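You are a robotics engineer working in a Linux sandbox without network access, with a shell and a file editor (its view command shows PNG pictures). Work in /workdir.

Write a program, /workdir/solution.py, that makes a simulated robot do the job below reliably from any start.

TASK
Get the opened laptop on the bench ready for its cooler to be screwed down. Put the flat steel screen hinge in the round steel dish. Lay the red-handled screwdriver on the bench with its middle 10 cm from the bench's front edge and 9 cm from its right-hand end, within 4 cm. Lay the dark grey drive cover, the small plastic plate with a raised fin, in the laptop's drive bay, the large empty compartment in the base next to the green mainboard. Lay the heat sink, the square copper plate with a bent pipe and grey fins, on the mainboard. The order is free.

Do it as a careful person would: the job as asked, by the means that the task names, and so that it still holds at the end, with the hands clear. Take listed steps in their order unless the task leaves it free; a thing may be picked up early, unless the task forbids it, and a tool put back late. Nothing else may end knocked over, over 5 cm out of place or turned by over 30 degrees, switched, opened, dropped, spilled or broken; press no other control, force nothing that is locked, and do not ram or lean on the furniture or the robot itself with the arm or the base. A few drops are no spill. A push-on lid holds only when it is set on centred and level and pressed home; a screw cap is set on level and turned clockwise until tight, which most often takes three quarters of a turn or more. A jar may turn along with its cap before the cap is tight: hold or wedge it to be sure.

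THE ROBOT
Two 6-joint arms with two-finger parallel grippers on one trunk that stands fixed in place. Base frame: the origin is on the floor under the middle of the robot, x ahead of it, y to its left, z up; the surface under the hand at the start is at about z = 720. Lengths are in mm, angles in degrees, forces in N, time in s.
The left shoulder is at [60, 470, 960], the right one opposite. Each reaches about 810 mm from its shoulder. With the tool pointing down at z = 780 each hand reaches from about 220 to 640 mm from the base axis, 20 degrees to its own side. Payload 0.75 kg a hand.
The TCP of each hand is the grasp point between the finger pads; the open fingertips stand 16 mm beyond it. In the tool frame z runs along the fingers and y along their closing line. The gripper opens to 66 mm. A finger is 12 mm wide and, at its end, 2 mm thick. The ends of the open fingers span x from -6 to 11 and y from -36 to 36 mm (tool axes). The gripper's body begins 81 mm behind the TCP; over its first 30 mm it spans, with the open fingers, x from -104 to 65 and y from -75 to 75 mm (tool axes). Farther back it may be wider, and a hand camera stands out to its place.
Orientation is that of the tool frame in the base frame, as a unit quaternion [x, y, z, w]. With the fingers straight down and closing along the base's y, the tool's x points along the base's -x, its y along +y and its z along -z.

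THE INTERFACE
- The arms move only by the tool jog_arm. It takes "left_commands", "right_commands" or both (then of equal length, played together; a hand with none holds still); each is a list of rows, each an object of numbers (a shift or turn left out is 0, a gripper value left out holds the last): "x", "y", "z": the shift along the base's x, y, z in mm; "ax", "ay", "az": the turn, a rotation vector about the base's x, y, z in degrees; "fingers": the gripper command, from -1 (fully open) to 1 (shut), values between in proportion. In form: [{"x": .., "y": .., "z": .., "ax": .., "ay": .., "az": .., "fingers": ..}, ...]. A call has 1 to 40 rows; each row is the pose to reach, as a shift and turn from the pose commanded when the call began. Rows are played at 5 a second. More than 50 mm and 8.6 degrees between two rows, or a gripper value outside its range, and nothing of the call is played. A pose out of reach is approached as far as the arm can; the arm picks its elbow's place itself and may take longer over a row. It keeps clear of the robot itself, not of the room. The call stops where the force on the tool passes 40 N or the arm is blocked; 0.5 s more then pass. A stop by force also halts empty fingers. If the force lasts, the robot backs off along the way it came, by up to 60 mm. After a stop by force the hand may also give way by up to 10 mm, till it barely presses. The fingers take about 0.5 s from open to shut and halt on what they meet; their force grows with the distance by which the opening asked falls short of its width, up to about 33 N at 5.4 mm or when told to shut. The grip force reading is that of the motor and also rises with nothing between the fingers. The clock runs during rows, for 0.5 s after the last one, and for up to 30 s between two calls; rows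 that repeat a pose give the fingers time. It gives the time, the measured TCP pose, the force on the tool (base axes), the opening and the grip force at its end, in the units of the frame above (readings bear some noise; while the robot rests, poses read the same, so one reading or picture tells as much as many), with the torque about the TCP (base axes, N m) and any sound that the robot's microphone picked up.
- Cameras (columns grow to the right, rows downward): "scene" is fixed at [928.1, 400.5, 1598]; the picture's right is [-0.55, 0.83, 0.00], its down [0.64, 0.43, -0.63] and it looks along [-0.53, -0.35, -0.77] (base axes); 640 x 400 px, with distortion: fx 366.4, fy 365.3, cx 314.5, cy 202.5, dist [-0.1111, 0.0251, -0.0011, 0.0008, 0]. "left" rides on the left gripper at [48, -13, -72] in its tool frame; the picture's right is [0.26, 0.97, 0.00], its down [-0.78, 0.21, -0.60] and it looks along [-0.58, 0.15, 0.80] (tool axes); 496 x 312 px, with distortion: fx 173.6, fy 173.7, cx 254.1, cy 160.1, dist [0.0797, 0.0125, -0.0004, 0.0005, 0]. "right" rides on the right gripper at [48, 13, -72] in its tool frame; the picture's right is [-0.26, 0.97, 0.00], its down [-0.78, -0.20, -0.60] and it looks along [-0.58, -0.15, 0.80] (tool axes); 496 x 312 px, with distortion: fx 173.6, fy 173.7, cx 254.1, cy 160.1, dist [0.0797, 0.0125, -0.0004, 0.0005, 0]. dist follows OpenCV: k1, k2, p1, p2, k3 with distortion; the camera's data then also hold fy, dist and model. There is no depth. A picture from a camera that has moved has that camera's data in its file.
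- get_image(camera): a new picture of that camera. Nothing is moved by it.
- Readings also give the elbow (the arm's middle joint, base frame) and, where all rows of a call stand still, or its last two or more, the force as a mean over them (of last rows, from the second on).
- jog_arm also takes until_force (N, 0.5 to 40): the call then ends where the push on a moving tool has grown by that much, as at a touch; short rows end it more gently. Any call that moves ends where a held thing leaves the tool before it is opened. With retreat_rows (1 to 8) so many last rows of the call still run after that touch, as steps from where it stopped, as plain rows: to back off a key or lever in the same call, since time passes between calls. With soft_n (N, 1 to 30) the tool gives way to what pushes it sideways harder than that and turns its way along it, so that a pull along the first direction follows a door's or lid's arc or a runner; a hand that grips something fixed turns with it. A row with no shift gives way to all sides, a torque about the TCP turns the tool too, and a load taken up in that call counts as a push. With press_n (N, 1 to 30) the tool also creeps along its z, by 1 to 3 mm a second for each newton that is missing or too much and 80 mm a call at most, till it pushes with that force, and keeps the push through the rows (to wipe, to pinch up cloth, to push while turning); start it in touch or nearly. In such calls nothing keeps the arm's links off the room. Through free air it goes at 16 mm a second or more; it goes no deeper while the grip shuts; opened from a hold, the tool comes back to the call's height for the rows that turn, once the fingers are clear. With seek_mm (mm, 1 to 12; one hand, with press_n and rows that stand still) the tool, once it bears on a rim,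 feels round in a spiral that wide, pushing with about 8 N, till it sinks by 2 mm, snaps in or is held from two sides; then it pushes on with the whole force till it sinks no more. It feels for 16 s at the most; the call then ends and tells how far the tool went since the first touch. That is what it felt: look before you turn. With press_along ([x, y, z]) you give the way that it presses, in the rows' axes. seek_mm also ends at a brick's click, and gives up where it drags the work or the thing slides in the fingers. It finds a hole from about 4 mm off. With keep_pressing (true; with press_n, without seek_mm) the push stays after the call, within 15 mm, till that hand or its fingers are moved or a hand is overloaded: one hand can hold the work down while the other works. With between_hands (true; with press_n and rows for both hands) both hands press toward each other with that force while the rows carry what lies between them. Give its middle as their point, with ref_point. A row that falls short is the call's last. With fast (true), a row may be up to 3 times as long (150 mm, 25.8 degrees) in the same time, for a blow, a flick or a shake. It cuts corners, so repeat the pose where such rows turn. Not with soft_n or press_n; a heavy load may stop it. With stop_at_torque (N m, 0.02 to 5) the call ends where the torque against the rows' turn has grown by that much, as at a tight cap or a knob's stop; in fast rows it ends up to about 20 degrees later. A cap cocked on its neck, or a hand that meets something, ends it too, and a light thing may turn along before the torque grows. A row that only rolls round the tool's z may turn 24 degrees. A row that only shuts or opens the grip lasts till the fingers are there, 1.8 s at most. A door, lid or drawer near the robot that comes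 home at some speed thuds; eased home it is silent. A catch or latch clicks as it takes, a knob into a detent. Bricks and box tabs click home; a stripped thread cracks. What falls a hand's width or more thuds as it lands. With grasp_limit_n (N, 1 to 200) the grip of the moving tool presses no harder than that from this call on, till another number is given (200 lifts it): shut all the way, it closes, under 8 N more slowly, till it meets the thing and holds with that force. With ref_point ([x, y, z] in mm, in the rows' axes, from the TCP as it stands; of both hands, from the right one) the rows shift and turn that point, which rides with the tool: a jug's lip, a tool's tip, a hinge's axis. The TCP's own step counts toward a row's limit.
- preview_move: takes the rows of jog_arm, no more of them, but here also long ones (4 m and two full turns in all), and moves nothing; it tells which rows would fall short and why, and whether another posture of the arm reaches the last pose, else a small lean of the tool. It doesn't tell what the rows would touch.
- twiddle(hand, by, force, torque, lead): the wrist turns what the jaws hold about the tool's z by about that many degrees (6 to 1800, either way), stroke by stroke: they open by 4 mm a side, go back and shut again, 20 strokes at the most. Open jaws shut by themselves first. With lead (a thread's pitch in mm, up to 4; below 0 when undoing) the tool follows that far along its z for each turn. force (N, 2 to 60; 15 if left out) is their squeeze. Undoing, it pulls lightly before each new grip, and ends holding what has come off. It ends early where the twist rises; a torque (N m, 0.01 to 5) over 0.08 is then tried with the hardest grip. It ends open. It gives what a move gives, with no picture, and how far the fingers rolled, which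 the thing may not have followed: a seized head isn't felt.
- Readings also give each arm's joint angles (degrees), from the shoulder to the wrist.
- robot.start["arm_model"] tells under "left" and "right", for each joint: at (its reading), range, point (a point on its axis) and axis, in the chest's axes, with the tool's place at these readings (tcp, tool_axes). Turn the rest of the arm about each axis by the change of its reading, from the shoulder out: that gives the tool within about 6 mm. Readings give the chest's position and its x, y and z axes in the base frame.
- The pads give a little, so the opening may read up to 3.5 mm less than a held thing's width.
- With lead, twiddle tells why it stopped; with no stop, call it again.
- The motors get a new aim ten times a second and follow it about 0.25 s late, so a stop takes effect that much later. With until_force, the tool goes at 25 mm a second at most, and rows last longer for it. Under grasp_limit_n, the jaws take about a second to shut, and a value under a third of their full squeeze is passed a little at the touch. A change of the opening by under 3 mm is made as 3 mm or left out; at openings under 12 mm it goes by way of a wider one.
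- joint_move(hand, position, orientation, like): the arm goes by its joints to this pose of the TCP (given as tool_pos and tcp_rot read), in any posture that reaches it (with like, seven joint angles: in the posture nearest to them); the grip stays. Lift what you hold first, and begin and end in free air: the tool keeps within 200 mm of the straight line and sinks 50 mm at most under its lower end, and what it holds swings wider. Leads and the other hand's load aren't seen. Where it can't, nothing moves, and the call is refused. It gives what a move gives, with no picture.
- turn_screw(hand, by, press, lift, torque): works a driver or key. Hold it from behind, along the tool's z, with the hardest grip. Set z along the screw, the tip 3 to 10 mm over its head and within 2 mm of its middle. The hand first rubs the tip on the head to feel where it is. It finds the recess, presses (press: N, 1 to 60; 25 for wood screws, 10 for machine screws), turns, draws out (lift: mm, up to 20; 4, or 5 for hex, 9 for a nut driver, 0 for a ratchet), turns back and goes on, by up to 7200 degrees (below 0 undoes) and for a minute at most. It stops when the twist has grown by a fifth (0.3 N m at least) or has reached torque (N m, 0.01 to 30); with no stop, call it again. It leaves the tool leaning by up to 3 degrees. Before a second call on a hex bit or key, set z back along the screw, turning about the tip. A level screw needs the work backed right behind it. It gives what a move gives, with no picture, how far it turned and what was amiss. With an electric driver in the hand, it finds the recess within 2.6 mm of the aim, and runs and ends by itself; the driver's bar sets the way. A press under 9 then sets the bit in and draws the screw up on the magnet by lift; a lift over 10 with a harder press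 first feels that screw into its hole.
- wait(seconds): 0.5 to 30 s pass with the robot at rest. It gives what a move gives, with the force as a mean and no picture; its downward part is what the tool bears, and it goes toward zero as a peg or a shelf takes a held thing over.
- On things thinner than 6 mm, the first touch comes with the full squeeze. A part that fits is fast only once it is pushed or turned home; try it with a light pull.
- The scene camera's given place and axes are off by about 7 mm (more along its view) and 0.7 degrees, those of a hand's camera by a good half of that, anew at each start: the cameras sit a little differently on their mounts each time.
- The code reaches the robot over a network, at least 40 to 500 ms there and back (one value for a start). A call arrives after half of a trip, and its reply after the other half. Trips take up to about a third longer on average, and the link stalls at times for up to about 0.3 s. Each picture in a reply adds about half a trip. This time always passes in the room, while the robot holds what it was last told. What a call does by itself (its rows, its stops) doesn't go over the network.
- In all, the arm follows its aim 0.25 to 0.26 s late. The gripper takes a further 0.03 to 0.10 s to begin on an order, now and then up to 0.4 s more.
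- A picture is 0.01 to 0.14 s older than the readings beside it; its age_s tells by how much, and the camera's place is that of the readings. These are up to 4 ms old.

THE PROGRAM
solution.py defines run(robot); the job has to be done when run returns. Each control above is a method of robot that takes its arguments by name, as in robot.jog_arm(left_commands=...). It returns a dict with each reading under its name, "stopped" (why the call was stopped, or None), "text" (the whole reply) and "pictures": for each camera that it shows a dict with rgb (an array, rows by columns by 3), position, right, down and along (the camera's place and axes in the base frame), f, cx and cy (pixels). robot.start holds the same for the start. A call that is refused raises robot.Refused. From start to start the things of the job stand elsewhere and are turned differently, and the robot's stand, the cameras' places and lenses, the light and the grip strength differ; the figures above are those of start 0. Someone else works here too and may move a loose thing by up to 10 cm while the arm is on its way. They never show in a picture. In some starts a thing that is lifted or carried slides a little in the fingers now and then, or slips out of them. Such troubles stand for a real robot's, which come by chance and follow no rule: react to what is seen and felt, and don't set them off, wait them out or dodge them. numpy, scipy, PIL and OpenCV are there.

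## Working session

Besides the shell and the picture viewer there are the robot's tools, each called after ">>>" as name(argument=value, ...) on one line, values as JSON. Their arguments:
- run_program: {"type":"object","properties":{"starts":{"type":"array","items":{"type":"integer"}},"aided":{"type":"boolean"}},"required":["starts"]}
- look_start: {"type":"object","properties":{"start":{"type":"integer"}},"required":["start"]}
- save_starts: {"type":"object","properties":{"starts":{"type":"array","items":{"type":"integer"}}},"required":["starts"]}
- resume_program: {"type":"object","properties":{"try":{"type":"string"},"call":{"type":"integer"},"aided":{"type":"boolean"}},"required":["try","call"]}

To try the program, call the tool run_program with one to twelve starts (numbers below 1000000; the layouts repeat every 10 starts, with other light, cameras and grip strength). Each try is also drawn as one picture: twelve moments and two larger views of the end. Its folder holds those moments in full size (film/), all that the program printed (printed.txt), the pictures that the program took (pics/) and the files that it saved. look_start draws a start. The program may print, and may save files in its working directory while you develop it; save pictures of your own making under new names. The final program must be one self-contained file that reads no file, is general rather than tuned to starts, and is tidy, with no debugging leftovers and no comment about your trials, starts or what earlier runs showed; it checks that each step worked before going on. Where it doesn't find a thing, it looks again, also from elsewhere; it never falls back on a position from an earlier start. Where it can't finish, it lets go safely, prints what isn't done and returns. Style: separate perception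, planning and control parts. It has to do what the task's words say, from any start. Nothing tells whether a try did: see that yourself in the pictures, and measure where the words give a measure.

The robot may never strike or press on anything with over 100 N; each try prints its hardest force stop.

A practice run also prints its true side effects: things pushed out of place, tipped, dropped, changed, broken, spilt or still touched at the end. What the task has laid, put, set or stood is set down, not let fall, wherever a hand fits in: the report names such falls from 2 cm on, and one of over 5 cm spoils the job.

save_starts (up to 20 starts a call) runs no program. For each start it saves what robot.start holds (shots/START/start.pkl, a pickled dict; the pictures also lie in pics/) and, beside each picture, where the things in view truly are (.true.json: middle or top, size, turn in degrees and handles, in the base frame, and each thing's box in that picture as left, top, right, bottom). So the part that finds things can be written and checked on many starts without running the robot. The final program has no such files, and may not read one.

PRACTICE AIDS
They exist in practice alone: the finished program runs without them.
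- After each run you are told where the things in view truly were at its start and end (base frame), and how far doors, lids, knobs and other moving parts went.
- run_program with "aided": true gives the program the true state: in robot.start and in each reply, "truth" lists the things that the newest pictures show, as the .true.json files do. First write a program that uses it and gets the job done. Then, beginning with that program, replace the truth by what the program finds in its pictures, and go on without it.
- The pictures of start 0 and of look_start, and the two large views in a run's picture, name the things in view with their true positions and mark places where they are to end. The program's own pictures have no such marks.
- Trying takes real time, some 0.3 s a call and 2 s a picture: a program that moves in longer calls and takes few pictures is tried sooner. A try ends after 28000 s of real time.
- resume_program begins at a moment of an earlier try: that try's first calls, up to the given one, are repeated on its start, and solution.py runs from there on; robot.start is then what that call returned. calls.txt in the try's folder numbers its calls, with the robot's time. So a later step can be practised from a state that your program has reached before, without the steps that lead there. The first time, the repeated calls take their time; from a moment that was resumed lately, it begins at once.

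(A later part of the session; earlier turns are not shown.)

```bash
cd /workdir; cat src/30_picture.py src/31_board.py src/32_outline.py
```

```text
# ======================================================================================
# Perception: pictures
# ======================================================================================

def camera_frame(data):
    frame = pose(data["position"])
    axes = np.transpose([data["right"], data["down"], data["along"]])
    frame[:3, :3] = Rotation.from_matrix(axes).as_matrix()
    return frame


def white_balanced(rgb):
    """The picture without the colour cast that its nearly grey pixels share."""
    rgb = np.asarray(rgb, np.float32)
    casts = (rgb + 1) / (rgb + 1).mean(2, keepdims=True)
    grey = (np.abs(casts - 1).max(2) < 0.2) & (rgb.min(2) > 50) & (rgb.max(2) < 245)
    cast = np.median(np.vstack([casts[grey], np.ones((1, 3), np.float32)]), axis=0)
    return np.minimum(rgb / cast, 255 / cast.max())


class Picture:
    """One picture with its camera's place, which the calibration may put right."""

    def __init__(self, data, hand=None, joints=None):
        self.rgb = white_balanced(data["rgb"])
        self.focal = np.array([data["f"], data.get("fy", data["f"])])
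        self.centre = np.array([data["cx"], data["cy"]])
        self.dist = np.array(data.get("dist", np.zeros(5)), float)
        self.frame = camera_frame(data)
        self.hand, self.joints = hand, joints
        self.clear = np.ones(self.rgb.shape[:2], np.float32)
        red, green, blue = np.moveaxis(self.rgb, -1, 0)
        light = np.log(self.rgb.mean(2) + 15)
        redness, darkness = 6 * (red - green) / (red + green + 30), 2.5 * (np.percentile(light, 80) - light)
        blueness = cv2.GaussianBlur(25 * (blue - red) / (blue + red + 30), (0, 0), 0.7)
        self.tints = np.dstack([redness, darkness, blueness]).astype(np.float32)

    def lens(self, local):
        """The pixels of points given in the camera's own axes."""
        depth = np.maximum(local[..., 2], 1.0)
        x, y = local[..., 0] / depth, local[..., 1] / depth
        k1, k2, p1, p2, k3 = self.dist
        r2 = np.minimum(x * x + y * y, 3.0)
        gain = 1 + r2 * (k1 + r2 * (k2 + r2 * k3))
        u = x * gain + 2 * p1 * x * y + p2 * (r2 + 2 * x * x)
        v = y * gain + p1 * (r2 + 2 * y * y) + 2 * p2 * x * y
        return np.stack([u, v], -1) * self.focal + self.centre

    def project(self, points):
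        return self.lens((points - self.frame[:3, 3]) @ self.frame[:3, :3])

    def hide(self, body, margin=2):
        """Marks what a convex body in the base frame covers as not in view."""
        local = transform(inverse(self.frame), body)
        ahead, behind = local[local[:, 2] >= 5, None], local[local[:, 2] < 5]
        cuts = ahead + (behind - ahead) * (ahead[..., 2:] - 5) / (ahead[..., 2:] - behind[:, 2:])
        local = np.vstack([ahead[:, 0], cuts.reshape(-1, 3)])
        if len(local) < 3:
            return
        corners = local[convex_order(local[:, :2] / local[:, 2:])]
        rim = np.linspace(corners, np.roll(corners, -1, 0), 30, axis=1).reshape(-1, 3)
        pixels = np.clip(self.lens(rim), -30000, 30000).round().astype(np.int32)
        cv2.fillPoly(self.clear, [pixels], 0)
        cv2.polylines(self.clear, [pixels], True, 0, 2 * margin)

    def without(self, bodies):
        """A copy in which these bodies are hidden, too."""
        picture = copy.copy(self)
        picture.clear = self.clear.copy()
        for body in bodies:
            picture.hide(body)
        return picture

    def read(self, image, pixels):
        """The image's values at these pixels; zero beyond its border."""
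        grid = pixels.reshape(-1, pixels.shape[-2], 2).astype(np.float32)
        values = cv2.remap(image, grid, None, cv2.INTER_LINEAR)
        return values.reshape(pixels.shape[:-1] + image.shape[2:])

    def sample(self, points, image=None):
        """The colours at these points in space, and whether they are in view."""
        pixels = self.project(points)
        seen = self.read(self.clear, pixels) > 0.99
        return self.read(self.rgb if image is None else image, pixels), seen

    def sharpness(self, points):
        """Pixels per mm on a level surface at these points."""
        depth = np.maximum((points - self.frame[:3, 3]) @ self.frame[:3, 2], 1.0)
        return self.focal[0] * np.sqrt(np.abs(self.frame[2, 3] - points[..., 2]) / depth ** 3)


class Drawing:
    """A square top view that is drawn in mm about its middle."""

    def __init__(self, half, step, channels=()):
        self.step, self.middle = step, int(half / step)
        self.image = np.zeros((2 * self.middle + 1,) * 2 + channels, np.uint8)

    def polygon(self, outline, colour):
        pixels = (np.asarray(outline)[:, 1::-1] / self.step + self.middle) * 16
        cv2.fillPoly(self.image, [pixels.round().astype(np.int32)], colour, shift=4)

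    def box(self, x, y, size_x, size_y, colour):
        self.polygon(rectangle(x, y, size_x, size_y), colour)

    def disc(self, x, y, radius, colour):
        self.polygon(circle(radius) + (x, y), colour)


def ramp(values, low, high):
    return np.clip((values - low) / (high - low), 0, 1).astype(np.float32)


def greenness(rgb):
    red, green, blue = np.moveaxis(rgb, -1, 0)
    return ramp((green - red) / (green + 15), 0.05, 0.18) * ramp(blue / (green + 1), 0.3, 0.45)


def peak(scores):
    """The row and column of the highest score, finer than a pixel, or None at the border."""
    row, column = np.unravel_index(np.argmax(scores), scores.shape)
    if not (0 < row < scores.shape[0] - 1 and 0 < column < scores.shape[1] - 1):
        return None
    lines = scores[row - 1:row + 2, column], scores[row, column - 1:column + 2]
    return np.add((row, column), [(a - c) / (2 * (a - 2 * b + c) - 1e-9) for a, b, c in lines])


# ======================================================================================
# Perception: the mainboard as a reference, and the arms' calibration
# ======================================================================================

def draw_board(step):
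    green, dark, copper, steel = (60, 150, 95), (50, 50, 55), (225, 175, 130), (220, 225, 230)
    drawing = Drawing(180, step, (3,))
    drawing.image[:] = 30
    drawing.polygon(BOARD_OUTLINE, green)
    drawing.box(*STEEL_STRIP, (150, 150, 140))
    drawing.polygon(SOCKET_OUTLINE, steel)
    drawing.box(*SOCKET_WINDOW, green)
    drawing.box(-113, -155.5, 16, 15, (200, 150, 110))
    for x, y, _, size_x, size_y in DARK_PATCHES:
        drawing.box(x, y, size_x, size_y, dark)
    for spots, outer, inner, rim, core in ((COPPER_RINGS, 4.5, 1.5, copper, dark),
                                           (SCREW_BOSSES, 4, 1.3, (170, 165, 145), dark),
                                           (SOCKET_HOLES, 4.8, 2.2, steel, green)):
        for x, y, _ in spots:
            drawing.disc(x, y, outer, rim)
            drawing.disc(x, y, inner, core)
    return drawing


class BoardFinder:
    """Finds the mainboard by its green shape and then by its chips, rings and holes."""

    COARSE = 3.0

    def __init__(self):
        drawing = draw_board(0.25)
        self.image = cv2.GaussianBlur(drawing.image.astype(np.float32), (0, 0), 3)
        self.marks = np.vstack([DARK_PATCHES[:, :3], COPPER_RINGS, SCREW_BOSSES, SOCKET_HOLES,
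                                [SOCKET_WINDOW[:2] + (0.6,)]]) + (0, 0, BOARD_Z)
        rounds = len(self.marks) - len(DARK_PATCHES) - 1
        sizes = np.r_[DARK_PATCHES[:, 3:].max(1), np.full(rounds, 9), max(SOCKET_WINDOW[2:])]
        self.patches = [self.colours(plane_grid(pose(mark), size / 2 + 3, size / 2 + 3, 1))
                        for mark, size in zip(self.marks, sizes)]

    def colours(self, points):
        """What the bare laptop looks like at these points of its own frame."""
        pixels = (points[..., 1::-1] + 180) * 4
        return cv2.remap(self.image, pixels.astype(np.float32), None, cv2.INTER_LINEAR)

    def outline_match(self, picture, guess, reach, turns):
        """The laptop's pose at which the board's shape covers the most green, and that share."""
        board = guess @ pose((0, 0, BOARD_Z))
        grid = plane_grid(board, 180 + reach, 180 + reach, self.COARSE)
        colours, seen = picture.sample(grid)
        evidence = (2 * greenness(colours) - 1) * seen
        best = (-np.inf, guess)
        for turn in turns:
            local = plane_grid(pose(turn=(0, 0, -turn)), 180, 180, self.COARSE)
            green = greenness(self.colours(local))
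            shape = green - 0.5 * (cv2.dilate(green, np.ones((9, 9))) - green)
            scores = cv2.matchTemplate(evidence.astype(np.float32), shape, cv2.TM_CCORR)
            spot = np.unravel_index(np.argmax(scores), scores.shape)
            shift = (np.array(spot) - (np.array(scores.shape) - 1) / 2) * self.COARSE
            if scores.max() / green.sum() > best[0]:
                best = (scores.max() / green.sum(), guess @ flat_pose(*shift, turn, 0))
        return best[1], best[0]

    def landmarks(self, picture, laptop, reach):
        """The indices and pixels of the landmarks that show near their expected places."""
        found, pixels = [], []
        for index, (mark, patch) in enumerate(zip(self.marks, self.patches)):
            frame = laptop @ pose(mark)
            half = len(patch) // 2 + reach
            colours, seen = picture.sample(plane_grid(frame, half, half, 1))
            if picture.sharpness(frame[:3, 3]) < 0.4 or not seen[reach:-reach, reach:-reach].all():
                continue
            scores = cv2.matchTemplate(colours, patch, cv2.TM_CCOEFF_NORMED)
            spot = peak(scores)
            if spot is not None and scores.max() > 0.6:
                found.append(index)
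                pixels.append(picture.project(transform(frame, [*(spot - reach), 0])))
        return np.array(found, int), np.reshape(pixels, (-1, 2))

    def measure(self, picture, laptop):
        """Points of the laptop's frame and their pixels, or None where too little shows."""
        for coarse in (False, True):
            guess = laptop
            if coarse:
                guess = self.outline_match(picture, laptop, 90, np.arange(-12, 13, 3))[0]
            for reach in (9, 6, 3):
                found, pixels = self.landmarks(picture, guess, reach)
                if len(found) < 6:
                    break
                guess, misses = self.fit(picture, guess, self.marks[found], pixels)
            else:
                good = misses < 1.2
                if good.sum() >= 7 and good.mean() > 0.7:
                    return self.marks[found[good]], pixels[good]
        return None

    @staticmethod
    def fit(picture, laptop, points, pixels):
        """Where the laptop seems to lie, if the camera's place is taken as it is."""
        def moved(change):
            return picture.frame @ pose(change[:3], change[3:]) @ inverse(picture.frame) @ laptop

        def misses(change):
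            return picture.project(transform(moved(change), points)) - pixels

        def residuals(change):
            return np.r_[misses(change).ravel(), change[:3] / 40, change[3:] / 10]

        change = np.zeros(6)
        for scale in (4.0, 0.7):
            change = least_squares(residuals, change, loss="cauchy", f_scale=scale, max_nfev=20).x
        return moved(change), norm(misses(change))


# ======================================================================================
# Perception: things by their outlines
# ======================================================================================

UNSEEN = 0.15  # the contrast that a search takes for granted where an outline is not in view


class Outline:
    """Points on a thing's outline as seen from the eye, in its own frame; thin parts weigh less."""

    def __init__(self, thing, eye, spacing):
        view = self.view_axes(eye, thing.corners.mean(0))

        def flat(points):
            local = (points - eye) @ view
            return local[:, :2] / local[:, 2:]

        rows = []
        for parts, overlap in ((thing.parts, False), (thing.window, True)):
            hulls = [part.corners[convex_order(flat(part.corners))] for part in parts]
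            for hull, part in zip(hulls, parts):
                points, normals = self.along_edges(hull, eye, spacing)
                shown = np.ones(len(points), bool)
                for other in hulls:
                    if other is not hull:
                        shown &= inside(flat(other), flat(points + 0.8 * normals)) == overlap
                depth = -np.einsum("pck,pk->pc", part.corners - points[:, None], normals).min(1) / 2
                tints, weights = np.tile(part.tint, (len(points), 1)), np.clip(depth / 6, 0.3, 1)
                rows.append(np.c_[points, normals, tints, depth, weights * part.weight][shown])
        self.points, self.normals, self.tints, self.depth, weights = np.hsplit(np.vstack(rows), [3, 6, -2, -1])
        self.thing, self.spacing, self.weights, self.distance = thing, spacing, weights[:, 0], norm(eye)

    @property
    def full_weight(self):
        """What the whole outline should weigh; seen edge-on, a thing shows only a share of it."""
        return max(self.weights.sum(), 0.8 * weight_from_above(self.thing) / self.spacing)

    @staticmethod
    def view_axes(eye, middle):
        along = (middle - eye) / norm(middle - eye)
        right = np.cross(np.eye(3)[np.argmin(np.abs(along))], along)
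        right /= norm(right)
        return np.transpose([right, np.cross(along, right), along])

    @staticmethod
    def along_edges(hull, eye, spacing):
        """Evenly spread points on a closed line, and their outward normals across the view."""
        edges = np.roll(hull, -1, 0) - hull
        normals = np.cross(edges, hull - eye)
        lengths = norm(normals) / norm(hull - eye)
        marks = np.arange(spacing / 2, lengths.sum(), spacing)
        edge = np.searchsorted(np.cumsum(lengths), marks)
        share = 1 - (np.cumsum(lengths)[edge] - marks) / lengths[edge]
        return hull[edge] + share[:, None] * edges[edge], normals[edge] / norm(normals[edge])[:, None]

    def inner(self, gap):
        return self.points - np.minimum(gap, self.depth) * self.normals

    def contrast(self, picture, places, gap):
        """For each pose, the sum of the contrasts across the outline and the points in view."""
        gap = max(gap, 1.1 * self.distance / picture.focal[0])
        (inner, inner_seen), (outer, outer_seen) = (
            picture.sample(transform(places, side), picture.tints)
            for side in (self.inner(gap), self.points + gap * self.normals))
        seen = (inner_seen & outer_seen) * self.weights
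        return (tint_contrast(inner, outer, self.tints.T) * seen).sum(-1), seen.sum(-1)


@cache
def weight_from_above(thing):
    return Outline(thing, np.array([0, 0, 400.0]), 1.0).weights.sum()


def tint_contrast(inner, outer, tint):
    """How well the colours on both sides of an outline bear out a tint: up to 1."""
    tint = Tint(*np.float32(tint))
    redder, darker, bluer = np.moveaxis(inner - outer, -1, 0)
    steps = [np.where(weight != 0, weight * step, -0.5)
             for weight, step in zip(tint, (redder, darker, -darker, bluer))]
    redness, darkness, blueness = np.moveaxis(inner, -1, 0)
    # Glare makes red and yellow things pale.
    glare = np.maximum(-darkness, 0)
    within = ((redness + glare > tint.least_red) & (redness < tint.most_red)
              & (darkness > tint.lightest) & (darkness < tint.darkest)
              & (blueness > tint.least_blue) & (blueness - 1.5 * glare < tint.most_blue))
    return np.where(within, np.tanh(np.max(steps, 0)), -0.2)


def inside(polygon, points):
    """Which points lie in an anticlockwise convex polygon."""
    edges, offsets = np.roll(polygon, -1, 0) - polygon, points[:, None] - polygon
    return (edges[:, 0] * offsets[..., 1] > edges[:, 1] * offsets[..., 0]).all(1)


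@dataclass
class Sighting:
    """A pose, the mean contrast along its outline there, and the share of that which is in view."""
    look: Thing
    place: np.ndarray
    quality: float
    share: float

    @property
    def score(self):
        return self.quality * self.share + 0.3 * (1 - self.share)

    def counts(self, strictness=1.0):
        return self.score > strictness * 0.52 and self.share > min(strictness, 1) ** 4 * 0.6


def best_of(sightings):
    return max(sightings, key=lambda seen: seen.score, default=None)


def refine(thing, pictures, place, spread, spacing=2.5, pull=0.002):
    """The best pose near the given one; spread is the doubt along and about the thing's axes."""
    def match(places, guess, gap):
        outlines = [Outline(thing, transform(inverse(guess), picture.frame[:3, 3]), spacing)
                    for picture in pictures]
        sums, counts = np.sum([outline.contrast(picture, places, gap)
                               for outline, picture in zip(outlines, pictures)], 0)
        total = sum(outline.full_weight for outline in outlines)
        return Sighting(thing, guess, sums / np.maximum(counts, 1), counts / total)

    random = np.random.default_rng(0)
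    spread = np.asarray(spread, float)
    mean, shape, guess = np.zeros(6), np.eye(6), place
    for gap in spread[:3].max() * 0.62 ** np.arange(8):
        draws = mean + random.normal(size=(140, 6)) @ shape.T * (spread > 0)
        scores = match(place @ pose(*np.hsplit(draws * spread, 2)), guess, gap).score
        best = draws[np.argsort(pull * (draws ** 2).sum(1) - scores)[:14]]
        shape = np.linalg.cholesky(0.8 * (best - mean).T @ (best - mean) / 14 + 0.15 * shape @ shape.T)
        mean = best.mean(0)
        guess = place @ pose(*np.split(mean * spread, 2))
    sighting = match(guess, guess, 1.0)
    if thing.face is not None:
        sighting.quality -= np.mean([unevenness(picture, transform(guess, thing.face)) for picture in pictures])
    return sighting


def refine_flat(thing, picture, place):
    return refine(thing, [picture], place, (thing.grain, thing.grain, 0, 0, 0, 0 if thing.is_round else 4))


def refine_tilted(thing, pictures, place, doubt):
    return refine(thing, pictures, place, doubt * np.array([5, 5, 7, 10, 10, 5]), 4 * doubt)


def unevenness(picture, grid):
    """The share of a grid's points that differ in tone from their neighbours, beyond a few."""
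    tints, seen = picture.sample(grid, picture.tints)
    steps = [np.diff(np.where(seen, tints[..., 1], np.nan), axis=axis).ravel() for axis in (0, 1)]
    steps = np.abs(np.concatenate(steps))
    return max((steps > 0.35).sum() / (np.isfinite(steps).sum() + 1) - 0.1, 0)


def match_maps(thing, picture, area, turns):
    """For each turn of a thing, the contrast along its outline at each point of a level area."""
    step, gap = thing.grain, 1.3 * thing.grain
    margin = int(1.3 * norm(thing.corners).max() / step)
    rows, columns = area.shape[:2]
    middle = area.mean((0, 1))
    eye = picture.frame[:3, 3] - middle

    @cache
    def layer(height):
        halves = (np.array([rows, columns]) / 2 + margin) * step
        grid = plane_grid(raised(pose(middle), height), *halves, step)
        return grid, *picture.sample(grid, picture.tints)

    @cache
    def edges(height, tint, direction):
        grid, inner, inner_seen = layer(height)
        beside = grid + at_height(circle(2 * gap, 12)[direction], 0)
        outer, outer_seen = picture.sample(beside, picture.tints)
        return np.where(inner_seen & outer_seen, tint_contrast(inner, outer, tint), UNSEEN).astype(np.float32)

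    @cache
    def outline_from(*direction):
        return Outline(thing, np.multiply(direction, norm(eye) / norm(direction)), 2.2 * step)

    maps = np.zeros((len(turns), rows, columns), np.float32)
    for scores, turn in zip(maps, turns):
        outline = outline_from(*np.round(4 * eye @ turn[:3, :3] / norm(eye)))
        points, normals = transform(turn, outline.inner(gap)), transform(turn, outline.normals)
        heights = 20 * np.round(points[:, 2:] / 20)
        points += (heights - points[:, 2:]) * eye / eye[2]
        offsets = np.clip(np.round(points / step).astype(int) + margin, 0, 2 * margin)
        directions = np.round(np.arctan2(normals[:, 1], normals[:, 0]) * 6 / np.pi).astype(int) % 12
        for (row, column, _), (height,), tint, direction, weight in zip(
                *(values.tolist() for values in (offsets, heights, outline.tints, directions, outline.weights))):
            contrast = edges(height, tuple(tint), direction)
            cv2.scaleAdd(contrast[row:row + rows, column:column + columns], weight, scores, scores)
        scores += UNSEEN * (outline.full_weight - outline.weights.sum())
        scores /= outline.full_weight
    return maps


def best_places(maps, points, turns, count):
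    """The poses with the highest scores that differ in place or turn."""
    places = []
    while len(places) < count and maps.max() > 0.2:
        index, row, column = best = np.unravel_index(np.argmax(maps), maps.shape)
        places.append(shifted(turns[index], points(*best)))
        similar = norm(turn_of(turns @ turns[index].T)) < 40
        maps[similar, max(row - 10, 0):row + 11, max(column - 10, 0):column + 11] = -np.inf
    return places


def search_flat(thing, picture, area, allowed):
    """The likeliest poses of a thing that lies flat on the allowed points of the area."""
    turns = pose(turn=np.outer([0] if thing.is_round else np.arange(0, 360, 7.5), (0, 0, 1)))
    maps = np.where(allowed, match_maps(thing, picture, area, turns), -np.inf)
    return best_places(maps, lambda _, row, column: area[row, column], turns, 3)


def search_tilted(thing, pictures, area):
    """The likeliest poses, by all these views, of a thing that lies anyhow about the area's height."""
    tilts = [(0, 0), *(tilt for angle in range(22, thing.steepest, 22) for tilt in circle(angle, angle // 4 + 1))]
    turns = pose(turn=at_height(tilts, 0))[:, None] @ pose(turn=np.outer(np.arange(0, 360, 12), (0, 0, 1)))
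    turns = turns.reshape(-1, 4, 4)
    views = [match_maps(thing, picture, area, turns) for picture in pictures]
    promising = np.argsort(sum(maps.max((1, 2)) for maps in views))[-250:]
    turns = turns[promising]
    views = [(maps[promising], picture.frame[:3, 3] - area[0, 0]) for maps, picture in zip(views, pictures)]

    def seen_on_area(maps, eye, rise):
        for axis, size in enumerate(area.shape[:2]):
            foot = eye[axis] / thing.grain
            indices = foot + (np.arange(size) - foot) * eye[2] / (eye[2] - rise)
            maps = maps.take(indices.round().astype(int), axis + 1, mode="clip")
        return maps

    best, rises = np.zeros_like(views[0][0]), np.zeros(views[0][0].shape, np.int8)
    lowest = area[0, 0, 2] + transform(turns, thing.corners)[..., 2].min(1)
    for rise in range(-16, 21, 4):
        scores = sum(seen_on_area(*view, rise) for view in views) / len(views)
        scores[lowest + rise < BENCH_Z - 8] = 0
        rises[scores > best] = rise
        best = np.maximum(best, scores)
    return best_places(best, lambda *index: area[index[1:]] + (0, 0, rises[index]), turns, 4)
```

```bash
cd /workdir; cat src/33_calib.py src/34_bench.py src/35_eyes.py src/50_plan.py
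```

```text
# ======================================================================================
# Perception: the arms' calibration
# ======================================================================================

class Calibration:
    """The joints' offsets, the hand cameras' mounts and the laptop's pose that fit all views."""

    SPREAD = np.array([1.5, 0.8, 0.8, 3, 1.5, 3, 0.3, 0.3, 0.4, 0.4, 0.4, 0.4])
    LAPTOP_SPREAD = np.array([20, 20, 3.0])

    def __init__(self, chains, mounts, laptop):
        self.chains, self.given_mounts, self.mounts = chains, mounts, dict(mounts)
        self.errors = {hand: np.zeros(12) for hand in HANDS}
        self.laptop = laptop
        self.views = []

    def offsets(self, hand):
        return self.errors[hand][:6]

    def mount(self, hand, errors=None):
        errors = self.errors[hand] if errors is None else errors
        return pose(FINGERTIP + errors[6:9], errors[9:]) @ pose(-FINGERTIP) @ self.mounts[hand]

    def tool(self, hand, joints):
        return self.chains[hand].forward(joints + self.offsets(hand))

    def camera(self, hand, joints):
        return self.tool(hand, joints) @ self.mount(hand)

    def see_fingers(self, hand, pictures):
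        """Shifts the camera's mount so that the open fingers lie where these pictures show them."""
        view = copy.copy(pictures[0])
        view.frame, view.clear = self.given_mounts[hand], np.ones_like(view.clear)
        view.tints = np.percentile([picture.tints for picture in pictures], 25, axis=0).astype(np.float32)
        fingers = Thing("fingers", [Part(finger, DARK) for finger in both_fingers(FINGER, FULL_OPENING)])
        outline = Outline(fingers, view.frame[:3, 3], 1.5)
        outline.weights = 1.0 * (outline.points[:, 2] > -20)
        shift = np.zeros(3)
        for step, count in ((1.5, 8), (0.5, 4), (0.2, 3)):
            shifts = shift + step * np.mgrid[(slice(-count, count + 1),) * 3].reshape(3, -1).T
            shift = shifts[np.argmax(outline.contrast(view, pose(shifts), step)[0])]
        self.mounts[hand] = shifted(view.frame, -shift)

    def add_view(self, picture, points, pixels):
        self.views.append((picture, points, pixels))
        self.refit()

    def refit(self):
        first = self.laptop

        def residuals(values):
            laptop = first @ flat_pose(*values[24:], 0)
            parts = [values / np.r_[self.SPREAD, self.SPREAD, self.LAPTOP_SPREAD]]
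            for hand, errors in zip(HANDS, values[:24].reshape(2, 12)):
                views = [view for view in self.views if view[0].hand == hand]
                if not views:
                    continue
                mount = self.mount(hand, errors)
                joints = np.array([picture.joints for picture, _, _ in views]) + errors[:6]
                into_camera = inverse(self.chains[hand].forward(joints) @ mount) @ laptop
                for (picture, points, pixels), frame in zip(views, into_camera):
                    parts.append((picture.lens(transform(frame, points)) - pixels).ravel())
            return np.concatenate(parts)

        start = np.r_[self.errors["left"], self.errors["right"], 0, 0, 0]
        values = least_squares(residuals, start, loss="soft_l1", f_scale=2, max_nfev=25).x
        self.errors = dict(zip(HANDS, values[:24].reshape(2, 12)))
        self.laptop = first @ flat_pose(*values[24:], 0)


# ======================================================================================
# Perception: the bench's edges
# ======================================================================================

def edge_evidence(picture, strip, half_depth, half_length):
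    """For each x of the strip: how clearly a plain surface begins there, and how much shows."""
    colours, seen = picture.sample(plane_grid(strip, half_depth + 14, half_length, 2))
    levels = np.log(colours + 15) * seen[..., None]
    levels, seen = (cv2.blur(np.float32(image), (11, 1)) for image in (levels, seen))
    rows = len(levels) - 14
    outer, inner, deeper, deepest = (levels[start:start + rows] for start in (5, 9, 11, 14))
    seen = np.min([seen[start:start + rows] for start in (5, 9, 14)], 0) > 0.99
    uneven = np.maximum(norm(deeper - inner), norm(deepest - deeper))
    return (np.tanh((norm(outer - inner) - 2 * uneven).clip(0) / 0.06) * seen).sum(1), seen.sum(1)


def find_edge(pictures, strip, half_depth, half_length, turns=(0,)):
    """A frame on the straight edge that all views show at one place of the bench's plane.

    Lines on the floor lie far below that plane, so each view shows them elsewhere.
    """
    best = (0.0, strip)
    for turn in turns:
        frame = strip @ pose(turn=(0, 0, turn))
        sums, counts = np.moveaxis(
            [edge_evidence(picture, frame, half_depth, half_length) for picture in pictures], 1, 0)
        scores = (sums.sum(0) - sums.max(0)) / (counts.sum(0) - counts.max(0) + 40)
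        scores = np.convolve(scores, [0.25, 0.5, 0.25], "same")
        if scores.max() > best[0]:
            best = (scores.max(), frame @ pose((2 * (np.argmax(scores) - len(scores) // 2), 0, 0)))
    return best[1], best[0]


# ======================================================================================
# Perception: what the job asks of the cameras
# ======================================================================================

class Eyes:
    """Takes pictures with their cameras' places put right, and finds things in them."""

    def __init__(self, link, chains):
        self.link, self.board = link, BoardFinder()
        self.given_mounts = {hand: inverse(link.tool(hand)) @ camera_frame(link.start["pictures"][hand])
                             for hand in HANDS}
        self.calibration = Calibration(chains, self.given_mounts, None)
        self.room = Room(None)
        self.scene_laptop = None

    def take(self, camera):
        return self.link.call("get_image", camera=camera)["pictures"][camera]

    def laptop_in(self, data):
        place, share = self.board.outline_match(Picture(data), flat_pose(450, 50, 0), 300, np.arange(-24, 25, 2))
        return place if share > 0.45 else None

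    def find_laptop(self, data):
        """Finds the laptop roughly in a picture; tells whether it did."""
        self.room.laptop = self.calibration.laptop = self.laptop_in(data)
        return self.room.laptop is not None

    def align_scene(self, data):
        """Notes where the scene camera sees the laptop."""
        seen = self.laptop_in(data)
        self.scene_laptop = self.room.laptop if seen is None else seen

    def scene_picture(self, data=None):
        """A picture of the scene camera, whose place is put right by where it saw the laptop."""
        picture = Picture(data or self.take("scene"))
        picture.frame = self.calibration.laptop @ inverse(self.scene_laptop) @ picture.frame
        picture.hide(LAPTOP_LID.on(self.room.laptop).corners, 0)
        return picture

    def hand_picture(self, hand):
        data = self.take(hand)
        tool = camera_frame(data) @ inverse(self.given_mounts[hand])
        joints = self.calibration.chains[hand].solve(tool, self.link.joints(hand))[0][0]
        return self.place_picture(Picture(data, hand, joints))

    def place_picture(self, picture):
        """Gives a hand's picture its calibrated place and masks the fingers."""
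        picture.frame = self.calibration.camera(picture.hand, picture.joints)
        picture.clear[:] = 1
        self.hide_fingers(picture, self.calibration.tool(picture.hand, picture.joints),
                          self.link.opening(picture.hand))
        picture.hide(LAPTOP_LID.on(self.room.laptop).corners, 0)
        return picture

    @staticmethod
    def hide_fingers(picture, tool, opening):
        for part in both_fingers(FINGER, opening) + both_fingers(KNUCKLE, opening):
            picture.hide(transform(tool, part))

    def field_of_view(self, hand):
        """A picture in the tool's frame that tells what the hand's camera sees past open fingers."""
        picture = Picture(self.link.start["pictures"][hand])
        picture.frame = self.calibration.mount(hand)
        self.hide_fingers(picture, np.eye(4), FULL_OPENING)
        return picture

    def calibrate(self, pictures):
        """Learns from the newest of a hand's views of the mainboard; tells whether it showed."""
        picture = pictures[-1]
        if len(pictures) in (2, 4, 7):
            self.calibration.see_fingers(picture.hand, pictures)
        landmarks = self.board.measure(self.place_picture(picture), self.calibration.laptop)
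        if landmarks is not None:
            self.calibration.add_view(picture, *landmarks)
            self.room.laptop = self.calibration.laptop
        return landmarks is not None

    def follow_laptop(self, picture):
        """Brings the laptop's place up to date where the mainboard shows."""
        first = self.room.laptop
        landmarks = self.board.measure(picture, first)
        if landmarks is not None:
            def misses(change):
                points = transform(first @ flat_pose(*change, 0), landmarks[0])
                return (picture.project(points) - landmarks[1]).ravel()

            self.room.laptop = first @ flat_pose(*least_squares(misses, np.zeros(3)).x, 0)

    def find_bench(self, near, others):
        """Finds the bench's front right corner; tells whether both edges were clear.

        All pictures give the front edge's direction, those near the corner its place.
        """
        laptop = self.calibration.laptop
        near, others = ([self.place_picture(picture) for picture in group] for group in (near, others))
        # The front edge runs somewhere between the robot and the laptop.
        low, high = ROBOT_SLAB.size[0] / 2 - laptop[0, 3], -LAPTOP_BASE.size[0] / 2
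        front, front_score = find_edge(near + others, laptop @ pose(((low + high) / 2, -200, 0)),
                                       (high - low) / 2, 400, np.arange(-6, 6.1, 0.5))
        end, end_score = find_edge(near, front @ flat_pose(180, -300, 90, 0), 300, 170)
        corner = find_edge(near, end @ flat_pose(110, 180, -90, 0), 10, 110)[0]
        if min(front_score, end_score) < 0.38:
            return False
        self.room.bench = corner @ pose((0, -110, 0))
        return True

    def surface_view(self, thing, picture, height):
        """The picture as it counts for a thing at this height: on the bench, only the bench."""
        if height > 0:
            return picture
        others = [body for other, place in self.room.places.items() if other is not thing
                  and (thing, other) != (DISH, HINGE) for body in other.bodies(place)]
        return picture.without([LAPTOP_BASE.on(self.room.laptop).corners, *others])

    def candidates(self, thing, picture, centre, reach):
        """Sightings of a thing that lies flat on any surface within reach of a point."""
        def is_possible(points):
            return self.room.may_lie(thing, points) & (picture.sharpness(points) * thing.grain > 0.75)

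        grid = plane_grid(pose(centre), reach, reach, 5)
        grid = grid[is_possible(grid)]
        heights, found = self.room.heights(grid, thing), []
        for height in np.unique(heights):
            low, high = grid[heights == height, :2].min(0), grid[heights == height, :2].max(0)
            area = plane_grid(flat_pose(*(low + high) / 2, 0, BENCH_Z + height), *(high - low) / 2 + 5, thing.grain)
            allowed = is_possible(area) & (self.room.heights(area, thing) == height)
            view = self.surface_view(thing, picture, height)
            found += [refine_flat(look, view, place) for look in thing.looks
                      for place in search_flat(look, view, area, allowed)]
        return [self.without_luck(seen) for seen in found]

    def without_luck(self, seen):
        return replace(seen, quality=seen.quality - seen.look.luck * self.room.is_on_laptop(seen.place))

    def recheck(self, thing, picture):
        """The sighting of a thing at its noted place."""
        place = self.room.places[thing]
        if not self.room.is_askew(thing):
            picture = self.surface_view(thing, picture, self.room.heights(place[:3, 3], thing))
        return best_of(refine_flat(look, picture, place) for look in thing.looks)

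    def find(self, thing, picture, centre, reach=130):
        """Notes and returns the place of a thing near a point, or None; its noted place is favoured."""
        noted = [self.recheck(thing, picture)] if thing in self.room.places else []
        found = [replace(seen, quality=seen.quality + 0.05) for seen in noted if seen.counts(0.85)]
        if not any(seen.counts(1.3) or self.room.is_askew(thing) for seen in found):
            found += [seen for seen in self.candidates(thing, picture, centre, reach) if seen.counts()]
        if not found:
            return None
        self.room.places[thing] = best_of(found).place
        return self.room.places[thing]

    def askew_sighting(self, thing, pictures, centre, reach, coarseness):
        """The best sighting in all these pictures of a thing near a point, which may lie tilted."""
        grain = coarseness * thing.grain
        area = plane_grid(flat_pose(*centre[:2], 0, BENCH_Z + 15), reach, reach, grain)
        found = [refine_tilted(look, pictures, place, 0.8) for look in thing.looks
                 for place in search_tilted(replace(look, grain=grain), pictures, area)]
        found = sorted(found, key=lambda seen: -self.without_luck(seen).score)[:3]
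        return best_of(self.without_luck(refine_tilted(seen.look, pictures, seen.place, 0.5)) for seen in found)

    def is_gone(self, thing, picture):
        """Tells whether a picture shows a thing's noted place without it."""
        seen = self.recheck(thing, picture)
        return seen.share > 0.35 and not (seen.quality > 0.42 and apart(seen.place, self.room.places[thing]) < 10)

    def guesses(self, thing, picture, strictness=0.88):
        """Places on the bench where the scene camera may show the thing, the best first."""
        picture = picture.without([LAPTOP_BASE.on(self.room.laptop).corners])
        found = [seen for y in (-350, 350) for seen in
                 self.candidates(thing, picture, transform(self.room.laptop, (30, y, 0)), 200)]
        return [seen.place for seen in sorted(found, key=lambda seen: -seen.score) if seen.counts(strictness)]
# ======================================================================================
# Planning: poses and ways of one arm
# ======================================================================================

class Trouble(Exception):
    """A step that did not work out; the job looks again and tries anew."""


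@dataclass
class Plan:
    """A way to move a thing to a goal.

    Reach and hold are the tool's poses in the thing's frame, before and after the fingers shut.
    """
    thing: Thing
    hand: str
    grip: Grip
    opening: float
    reach: np.ndarray
    hold: np.ndarray
    goal: np.ndarray
    cost: float


@cache
def ways_to_take(thing):
    """Grips, openings, reaches, holds and costs for the ways in which a hand can take a thing.

    The shutting fingers turn the thing till it lies flat on their pads, so a twist of the tool
    is lost, and so is a roll unless the thing is round.
    """
    index, flip, lean, roll, twist = combinations(
        range(len(thing.grips)), (0, 180), (-38, -26, -16, -8, 0, 8, 16, 26, 38),
        (-24, -14, -5, 0, 5, 14, 24), (0,) if thing.is_round else (-30, 0, 30))
    grips = [thing.grips[number] for number in index]
    tips, yaw, width, _, is_round, finesse, costs = map(np.array, zip(*map(astuple, grips)))
    tips = tips + np.outer(width / 2 * np.sin(np.radians(np.abs(roll))), (0, 0, 1))
    openings = np.minimum(width + 2 * FINGER_GAP + np.abs(twist) / 3, FULL_OPENING)
    reaches = tool_down(tips, yaw + flip + twist, lean, roll) @ pose(-FINGERTIP)
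    holds = tool_down(tips, yaw + flip, lean, roll * is_round) @ pose(-FINGERTIP)
    skew = (roll / np.where(is_round, 8, 3.5)) ** 2 + (roll / 13) ** 4 + (twist / 7) ** 2
    return grips, openings, reaches, holds, costs + (lean / 9) ** 2 + finesse * skew


class Planner:
    """Chooses poses and ways that one arm reaches with ease and that keep clear of the room."""

    EASY_LOW = np.array([-150, -95, 40, -70, 20, -163])
    EASY_HIGH = np.array([150, 60, 150, 70, 116, 163])
    SIGHT_LINE = np.array([-0.22, 0, 1]) / np.hypot(0.22, 1)
    BARRED = 1000.0

    def __init__(self, hand, chain, room, field_of_view):
        self.hand, self.chain, self.room, self.field_of_view = hand, chain, room, field_of_view

    def clearances(self, tools, opening, thing=None, hollow=False):
        """For each pose, how far the hand stays from the fixed blocks and from the low things."""
        middles = HAND_BALLS[:, :3] + HAND_BALLS[:, 4:] * np.multiply.outer(opening, (0, 0.5, 0))[..., None, :]
        return (self.room.distances(transform(tools, middles), thing, hollow) - HAND_BALLS[:, 3]).min(-1)

    def postures(self, tools, clearances, wanted):
        """Joint angles for these poses, and a cost for strain and for less clearance than wanted."""
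        joints, misses = self.chain.posture(tools)
        strain = np.maximum(self.EASY_LOW - joints, joints - self.EASY_HIGH).max(1).clip(0)
        barred = (misses > 1) | (strain > 8) | (clearances[0] < 0) | (clearances[1] < -20)
        tightness = (1 - clearances / [[wanted], [0.7 * wanted]]).clip(0)
        costs = 2 * strain + 25 * (tightness ** 2).sum(0) + 8 * (-clearances[1]).clip(0)
        return joints, costs + self.BARRED * barred

    def hidden(self, tools, points):
        """The share of these points that the hand's camera would not see."""
        return 1 - self.field_of_view.sample(transform(inverse(tools), points))[1].mean(-1)

    def view(self, start, points, distance, yaw=None, lean=10):
        """A posture from which the camera sees these points from about this far."""
        yaws, leans, rolls = combinations(
            np.arange(-165, 181, 15), (-20, -10, 0, 10, 20, 35), (-25, -12, 0, 12, 25))
        tools = tool_down((0, 0, 0), yaws, leans, rolls)
        middle = (points.min(0) + points.max(0)) / 2
        eye = self.field_of_view.frame[:3, 3]
        tools[:, :3, 3] = middle - tools[:, :3, :3] @ (eye + distance * self.SIGHT_LINE)
        joints, costs = self.postures(tools, self.clearances(tools, FULL_OPENING), 50)
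        sight = np.linspace(middle, transform(tools, [eye])[:, 0], 12, axis=1)
        screened = np.min([block.distance(sight).min(1) for block in self.room.fixed_blocks()], 0) < 5
        costs += 40 * self.hidden(tools, points) + 40 * screened + 0.3 * np.hypot(leans - lean, rolls)
        costs += 0.05 * np.abs(joints - start).max(1) if yaw is None else 0.3 * np.abs(wrap(yaws - yaw))
        if costs.min() >= self.BARRED:
            raise Trouble(f"the {self.hand} hand has no place to look from")
        return joints[np.argmin(costs)]

    def at_place(self, thing, place, holds, openings):
        """Postures and their costs for a hand with its fingers round a thing that lies here."""
        tools = place @ holds
        joints, costs = self.postures(tools, self.clearances(tools, openings, thing, hollow=True), 25)
        tips = transform(tools, FINGERTIP + np.multiply.outer(openings, [(0, -0.5, 0), (0, 0.5, 0)]))
        sunk = (BENCH_Z + self.room.heights(tips, thing) - tips[..., 2]).max(1)
        return joints, costs + 3 * (sunk - 2).clip(0)

    def grasp(self, thing, place, goals, start, failed):
        """The easiest plan to move a thing to one of the goals, unlike the plans that failed."""
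        grips, openings, reaches, holds, own_costs = ways_to_take(thing)
        loose = np.array([grip.loose for grip in grips])
        taking, costs = self.at_place(thing, place, reaches, openings)
        above = raised(place @ reaches, HOVER)
        costs += own_costs + 3 * (8 - self.clearances(above, FULL_OPENING, thing)[0]).clip(0)
        costs += 8 * self.hidden(above, transform(place, thing.corners))
        costs += 0.01 * np.abs(taking - start).max(1)
        for plan in failed:
            changes = inverse(plan.reach) @ reaches
            costs += 15 * (1 - norm(turn_of(changes)) / 40 - norm(changes[:, :3, 3]) / 40).clip(0)
        usable = np.argsort(costs)[:80]
        plans = []
        for goal, goal_cost in goals:
            laying, total = self.at_place(thing, goal, holds[usable], loose[usable])
            total += costs[usable] + goal_cost + 0.02 * np.abs(laying - taking[usable]).max(1)
            best = usable[np.argmin(total)]
            plans.append(Plan(thing, self.hand, grips[best], openings[best], reaches[best], holds[best],
                              goal, total.min()))
        return min(plans, key=lambda plan: plan.cost)

    def clearance_on_way(self, tools, opening, plan):
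        """The least clearance of the hand, and of what it holds by the plan, at these poses."""
        if plan is None:
            return self.clearances(tools, opening).min()
        load = transform(tools @ inverse(plan.hold), plan.thing.block.corners)
        return min(self.clearances(tools, opening, plan.thing).min(), self.room.distances(load, plan.thing).min())

    def route(self, start, end, opening, plan=None):
        """The joint path to a posture: straight if that is clear, else higher or drawn back."""
        ends = self.chain.forward([start, end])
        wanted = min(20, self.clearance_on_way(ends, opening, plan) - 2)
        best = (0, None)
        for stations in self.detours(start, end, ends):
            path = np.vstack([self.chain.line(*leg, 35) for leg in zip(stations, stations[1:])])
            fine = np.linspace(np.vstack([start, path[:-1]]), path, 4)[1:].reshape(-1, 6)
            if np.maximum(self.chain.limits[:, 0] + 2 - fine, fine + 2 - self.chain.limits[:, 1]).max() > 0:
                continue
            clearance = self.clearance_on_way(self.chain.forward(fine), opening, plan)
            if clearance >= wanted:
                return path
            best = max(best, (clearance, path), key=lambda pair: pair[0])
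        if best[1] is None:
            raise Trouble(f"the {self.hand} hand has no clear way")
        return best[1]

    def detours(self, start, end, ends):
        """Lists of postures from the start to the end: higher, nearer the robot, out from the lid."""
        yield [start, end]
        front, middle = self.room.laptop[:2, 3]
        x, y, z = ends[:, :3, 3].T
        for rise, limit, side in ((0, np.inf, 0), (25, np.inf, 0), (0, front, 0), (25, front - 50, 0),
                                  (0, np.inf, 300), (25, front + 100, 320), (90, np.inf, 0),
                                  (90, front - 50, 0), (220, front, 0)):
            stations = ends.copy()
            stations[:, 0, 3] = np.minimum(x, limit)
            stations[:, 1, 3] = middle + np.sign(y - middle) * np.maximum(np.abs(y - middle), side * (x > front))
            stations[:, 2, 3] = np.maximum(z, min(z.max(), z.min() + 120) + rise)
            joints, misses = self.chain.solve(stations, np.array([start, end]))
            if misses.max() < 1:
                moved = norm(stations[:, :3, 3] - ends[:, :3, 3]) > 3
                yield [start, *joints[moved], end]
```

```bash
cd /workdir; cat src/51_tasks.py src/60_arm.py
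```

```text
# ======================================================================================
# Planning: where the things are to go
# ======================================================================================

class Task:
    """One thing to move: its goals with their costs, and the test of its final place.

    Another task may have to prepare the goal. After a mishap the thing's pose is in doubt.
    """

    thing, wording = None, ""

    def __init__(self, room, preparation=None):
        self.room, self.preparation, self.failed_plans = room, preparation, []
        self.is_in_doubt = self.has_fallen = False


class HingeIntoDish(Task):
    thing, wording = HINGE, "the hinge is not in the dish"

    def goals(self):
        return [(self.room.places[DISH] @ flat_pose(0, 0, yaw, DISH_FLOOR), 0) for yaw in range(0, 360, 30)]

    def is_done(self, place):
        return DISH in self.room.places and apart(place, self.room.places[DISH]) < 45


class CoverIntoBay(Task):
    thing, wording = COVER, "the drive cover is not in the drive bay"

    def goals(self):
        # Off the middle, so that the finger outside the fin has room.
        return [(self.room.laptop @ flat_pose(*BAY.frame[:2, 3], yaw, BAY_Z) @ pose((4, 6, 0)), 0)
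                for yaw in (90, -90)]

    def is_done(self, place):
        plate = transform(place, COVER.parts[0].corners)
        return BAY.on(self.room.laptop).beside(plate).max() < 2


class SinkOntoBoard(Task):
    thing, wording = SINK, "the heat sink is not on the mainboard"

    def goals(self):
        # The plate goes over the socket and the fins onto the bare strip of board beside it.
        plate = SINK.parts[0].corners.mean(0) * (1, 1, 0)
        return [(self.room.laptop @ flat_pose(-18, -112, yaw, BOARD_Z) @ pose(-plate), abs(yaw - 48))
                for yaw in (43, 48, 53)]

    def is_done(self, place):
        plate, fins = (transform(inverse(self.room.laptop) @ place, part.corners.mean(0))
                       for part in SINK.parts[:2])
        board = BOARD_OUTLINE.astype(np.float32)
        return min(cv2.pointPolygonTest(board, tuple(point[:2]), True) for point in (plate, fins)) > 5


def screwdriver_spot(room):
    return room.bench @ pose((100, 90, 0))


def shifts_within(*radii):
    return at_height(np.vstack([(0, 0), *(circle(radius, 16) for radius in radii)]), 0)


SCREWDRIVER_AXIS = at_height([(x, 0) for x in range(-72, 73, 12)], 9)
DISH_BERTH = 78.0  # from the dish's middle to the axis of a screwdriver that lies under its rim


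class ScrewdriverToCorner(Task):
    """Its goals leave room for the dish where it is, and where it will have to end."""

    thing, wording = SCREWDRIVER, "the screwdriver is not at its place"

    def goals(self):
        spot, home = screwdriver_spot(self.room), self.room.dish_home[:3, 3]
        away = home - spot[:3, 3]
        last_dish = home + np.clip(DISH_BERTH - norm(away), 0, 36) * away / max(norm(away), 1e-6)
        places = spot @ np.array([pose(shift, (0, 0, yaw)) for shift in shifts_within(8, 14, 18, 22, 26)
                                  for yaw in range(0, 360, 15)])
        axes = transform(places, SCREWDRIVER_AXIS)
        clearance = self.room.distances(axes, SCREWDRIVER).min((0, 2)) - 9
        inside_edges = transform(inverse(self.room.bench), axes)[..., :2].min((1, 2))
        costs = (apart(places, spot) / 7) ** 2 + 2 * (12 - clearance).clip(0) + 2 * (15 - inside_edges).clip(0)
        costs += 2 * (DISH_BERTH - norm(axes - last_dish).min(1)).clip(0)
        costs[clearance < 0] = np.inf
        chosen = [turn + 24 * shift for turn in range(24) for shift in np.argsort(costs[turn::24])[:2]]
        return [(places[index], costs[index]) for index in chosen if np.isfinite(costs[index])]

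    def is_done(self, place):
        return apart(place, screwdriver_spot(self.room)) < 31 and place[2, 3] < BENCH_Z + 5


class DishAside(Task):
    """The dish makes way for the hand that lays the screwdriver."""

    thing = DISH

    def goals(self):
        shifts = shifts_within(20, 35, 50, 65, 80, 95)
        places = shifted(self.room.dish_home, shifts)
        costs = norm(shifts) + 4 * (102 - apart(places, screwdriver_spot(self.room))).clip(0)
        costs += 0.9 * (125 - self.room.distances(places[:, :3, 3], DISH).min(0)).clip(0)
        return [(places[np.argmin(costs)], 0)]

    def is_done(self, place):
        return apart(place, screwdriver_spot(self.room)) > 86


class DishAtHome(Task):
    """The dish ends as near to where it first stood as the screwdriver allows."""

    thing, wording = DISH, "the dish is not back at its place"

    def goals(self):
        shifts = shifts_within(8, 16, 24, 30, 34, 38)
        places, costs = shifted(self.room.dish_home, shifts), norm(shifts)
        if SCREWDRIVER in self.room.places:
            axis = transform(self.room.places[SCREWDRIVER], SCREWDRIVER_AXIS)
            costs += 3 * (DISH_BERTH - norm(places[:, None, :3, 3] - axis).min(1)).clip(0)
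        return [(places[np.argmin(costs)], 0)]

    def is_done(self, place):
        return apart(place, self.room.dish_home) < 43


# ======================================================================================
# Control
# ======================================================================================

class Link:
    """The robot's calls, with its newest readings."""

    def __init__(self, robot):
        self.robot, self.start, self.readings = robot, robot.start, robot.start

    def call(self, name, **arguments):
        try:
            reply = getattr(self.robot, name)(**arguments)
        except self.robot.Refused as refusal:
            raise Trouble(f"{name} was refused: {refusal}") from refusal
        if "left_tool_pos" in reply:
            self.readings = reply
        return reply

    def tool(self, hand):
        frame = pose(self.readings[hand + "_tool_pos"])
        frame[:3, :3] = Rotation.from_quat(self.readings[hand + "_tcp_rot"]).as_matrix()
        return frame

    def joints(self, hand):
        return np.array(self.readings[hand + "_joint angles"])[Chain.MOVING]

    def opening(self, hand):
        return self.readings[hand + "_gripper_width"]


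class Arm:
    """Moves one hand to true poses; each joint's command leads by its sag and its friction's play."""

    PLAY = np.array([0.15, 0.45, 0.45, 0.15, 0.24, 0.2])
    PLAY_PER_LEVER = np.array([0, 0.0011, 0, 0, 0, 0])
    SAG_PER_LEVER = 0.0024
    STILL = np.array([0.04, 0.05, 0.06, 0.12, 0.12, 0.3])
    LEAST_REVERSAL = np.array([0, 0.5, 1.5, 0, 0, 0])
    LONG_TRAVEL = 0.8

    def __init__(self, link, hand, calibration):
        self.link, self.hand, self.calibration = link, hand, calibration
        self.chain = calibration.chains[hand]
        self.lead = np.zeros(6)
        self.command = self.readings - self.sag_and_play(self.readings)[0]

    @property
    def readings(self):
        return self.link.joints(self.hand)

    @property
    def joints(self):
        return self.readings + self.calibration.offsets(self.hand)

    @property
    def tool(self):
        return self.chain.forward(self.joints)

    @property
    def opening(self):
        return self.link.opening(self.hand)

    @property
    def is_empty(self):
        return self.opening < 1

    @property
    def push(self):
        return self.link.readings[self.hand + "_contact_force"][2]

    def miss(self, target):
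        """Where the fingertips are, from where they would be at this pose."""
        return transform(self.tool, FINGERTIP) - transform(target, FINGERTIP)

    def sag_and_play(self, joints):
        tools, points, axes = self.chain.links(joints)
        hand = tools[0, :3, 3] - 100 * tools[0, :3, 2]
        levers = (np.cross(hand - points[0], (0, 0, -1)) * axes[0]).sum(1)
        return self.SAG_PER_LEVER * levers, self.PLAY + self.PLAY_PER_LEVER * np.abs(levers)

    def send(self, commands, opening):
        """Plays commanded postures as rows of one call."""
        commands = [self.command, *commands]
        tools = self.chain.forward(commands)
        sizes = np.maximum(norm(np.diff(tools[:, :3, 3], axis=0)) / 48,
                           norm(turn_of(tools[1:] @ inverse(tools[:-1]))) / 8.3)
        targets = self.chain.forward(np.vstack(
            [np.linspace(a, b, int(size) + 2)[1:] for a, b, size in zip(commands, commands[1:], sizes)]))
        changes = np.hstack([targets[:, :3, 3] - tools[0, :3, 3], turn_of(targets @ inverse(tools[0]))])
        rows = [dict(zip(("x", "y", "z", "ax", "ay", "az"), change)) for change in changes.tolist()]
        if opening is not None:
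            for row in rows:
                row["fingers"] = float(np.clip(1 - 2 * opening / FULL_OPENING, -1, 1))
        reply = self.link.call("jog_arm", **{self.hand + "_commands": rows})
        if reply["stopped"]:
            self.command, self.lead = self.readings, np.zeros(6)
            raise Trouble(f"the {self.hand} hand {reply['stopped']}")
        self.command = commands[-1]

    def follow(self, path, opening=None):
        """Goes through a path of true postures."""
        offsets = self.calibration.offsets(self.hand)
        for part in np.array_split(path - offsets, (len(path) - 1) // 24 + 1):
            last, lead, travel, commands = self.readings, self.lead, np.zeros(6), []
            bias = self.command - (last + lead - self.sag_and_play(last)[0])
            for joints in part:
                sag, play = self.sag_and_play(joints)
                steps = np.where(np.abs(joints - last) > self.STILL, joints - last, 0)
                last, travel = last + steps, np.where(steps * travel < 0, 0, travel) + steps
                anew = (steps != 0) & ((steps * lead <= 0) | (np.abs(travel) > self.LONG_TRAVEL))
                lead = np.where(anew, play * np.sign(steps), lead)
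                commands.append(last + lead - sag + bias)
            self.send(commands, opening)
            # A joint that has come some way has taken up its play; the others show it by their miss.
            lag = last - self.readings
            self.lead = lead + np.where(np.abs(travel) > self.LONG_TRAVEL, 0, lag)

    def move(self, target, step=15.0, opening=None):
        """Goes along a straight line to a pose that is near.

        Shoulder and elbow jump when they turn back, so the wrist does such small steps for them.
        """
        start = self.joints
        end = self.chain.solve(target, start)[0][0]
        free = ((end - start) * self.lead >= 0) | (np.abs(end - start) >= self.LEAST_REVERSAL)
        path = self.chain.line(start, end, step)
        if not free.all():
            ends, misses = self.chain.solve(target, start, free, lever=30)
            path = np.linspace(start, ends[0] if misses[0] < 1.2 else end, len(path) + 1)[1:]
        self.follow(path, opening)

    def lower(self, target, careful, opening=None):
        """Goes down to a pose, the last stretch in short steps, till it is there or bears."""
        self.move(raised(target, careful), opening=opening)
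        bearing = np.clip(self.push, 4, 9) + 5
        for _ in range(16):
            height = self.miss(target)[2]
            if height < 2.3 or self.push > bearing:
                break
            self.move(raised(target, max(height - 5, min(height - 1.5, 3))))

    def set_fingers(self, opening):
        """Opens or shuts the fingers while the joints go slack, so that the hand stops pushing."""
        self.send([self.command - self.lead] * 5, opening)
        self.lead = np.zeros(6)
        return self.opening
```

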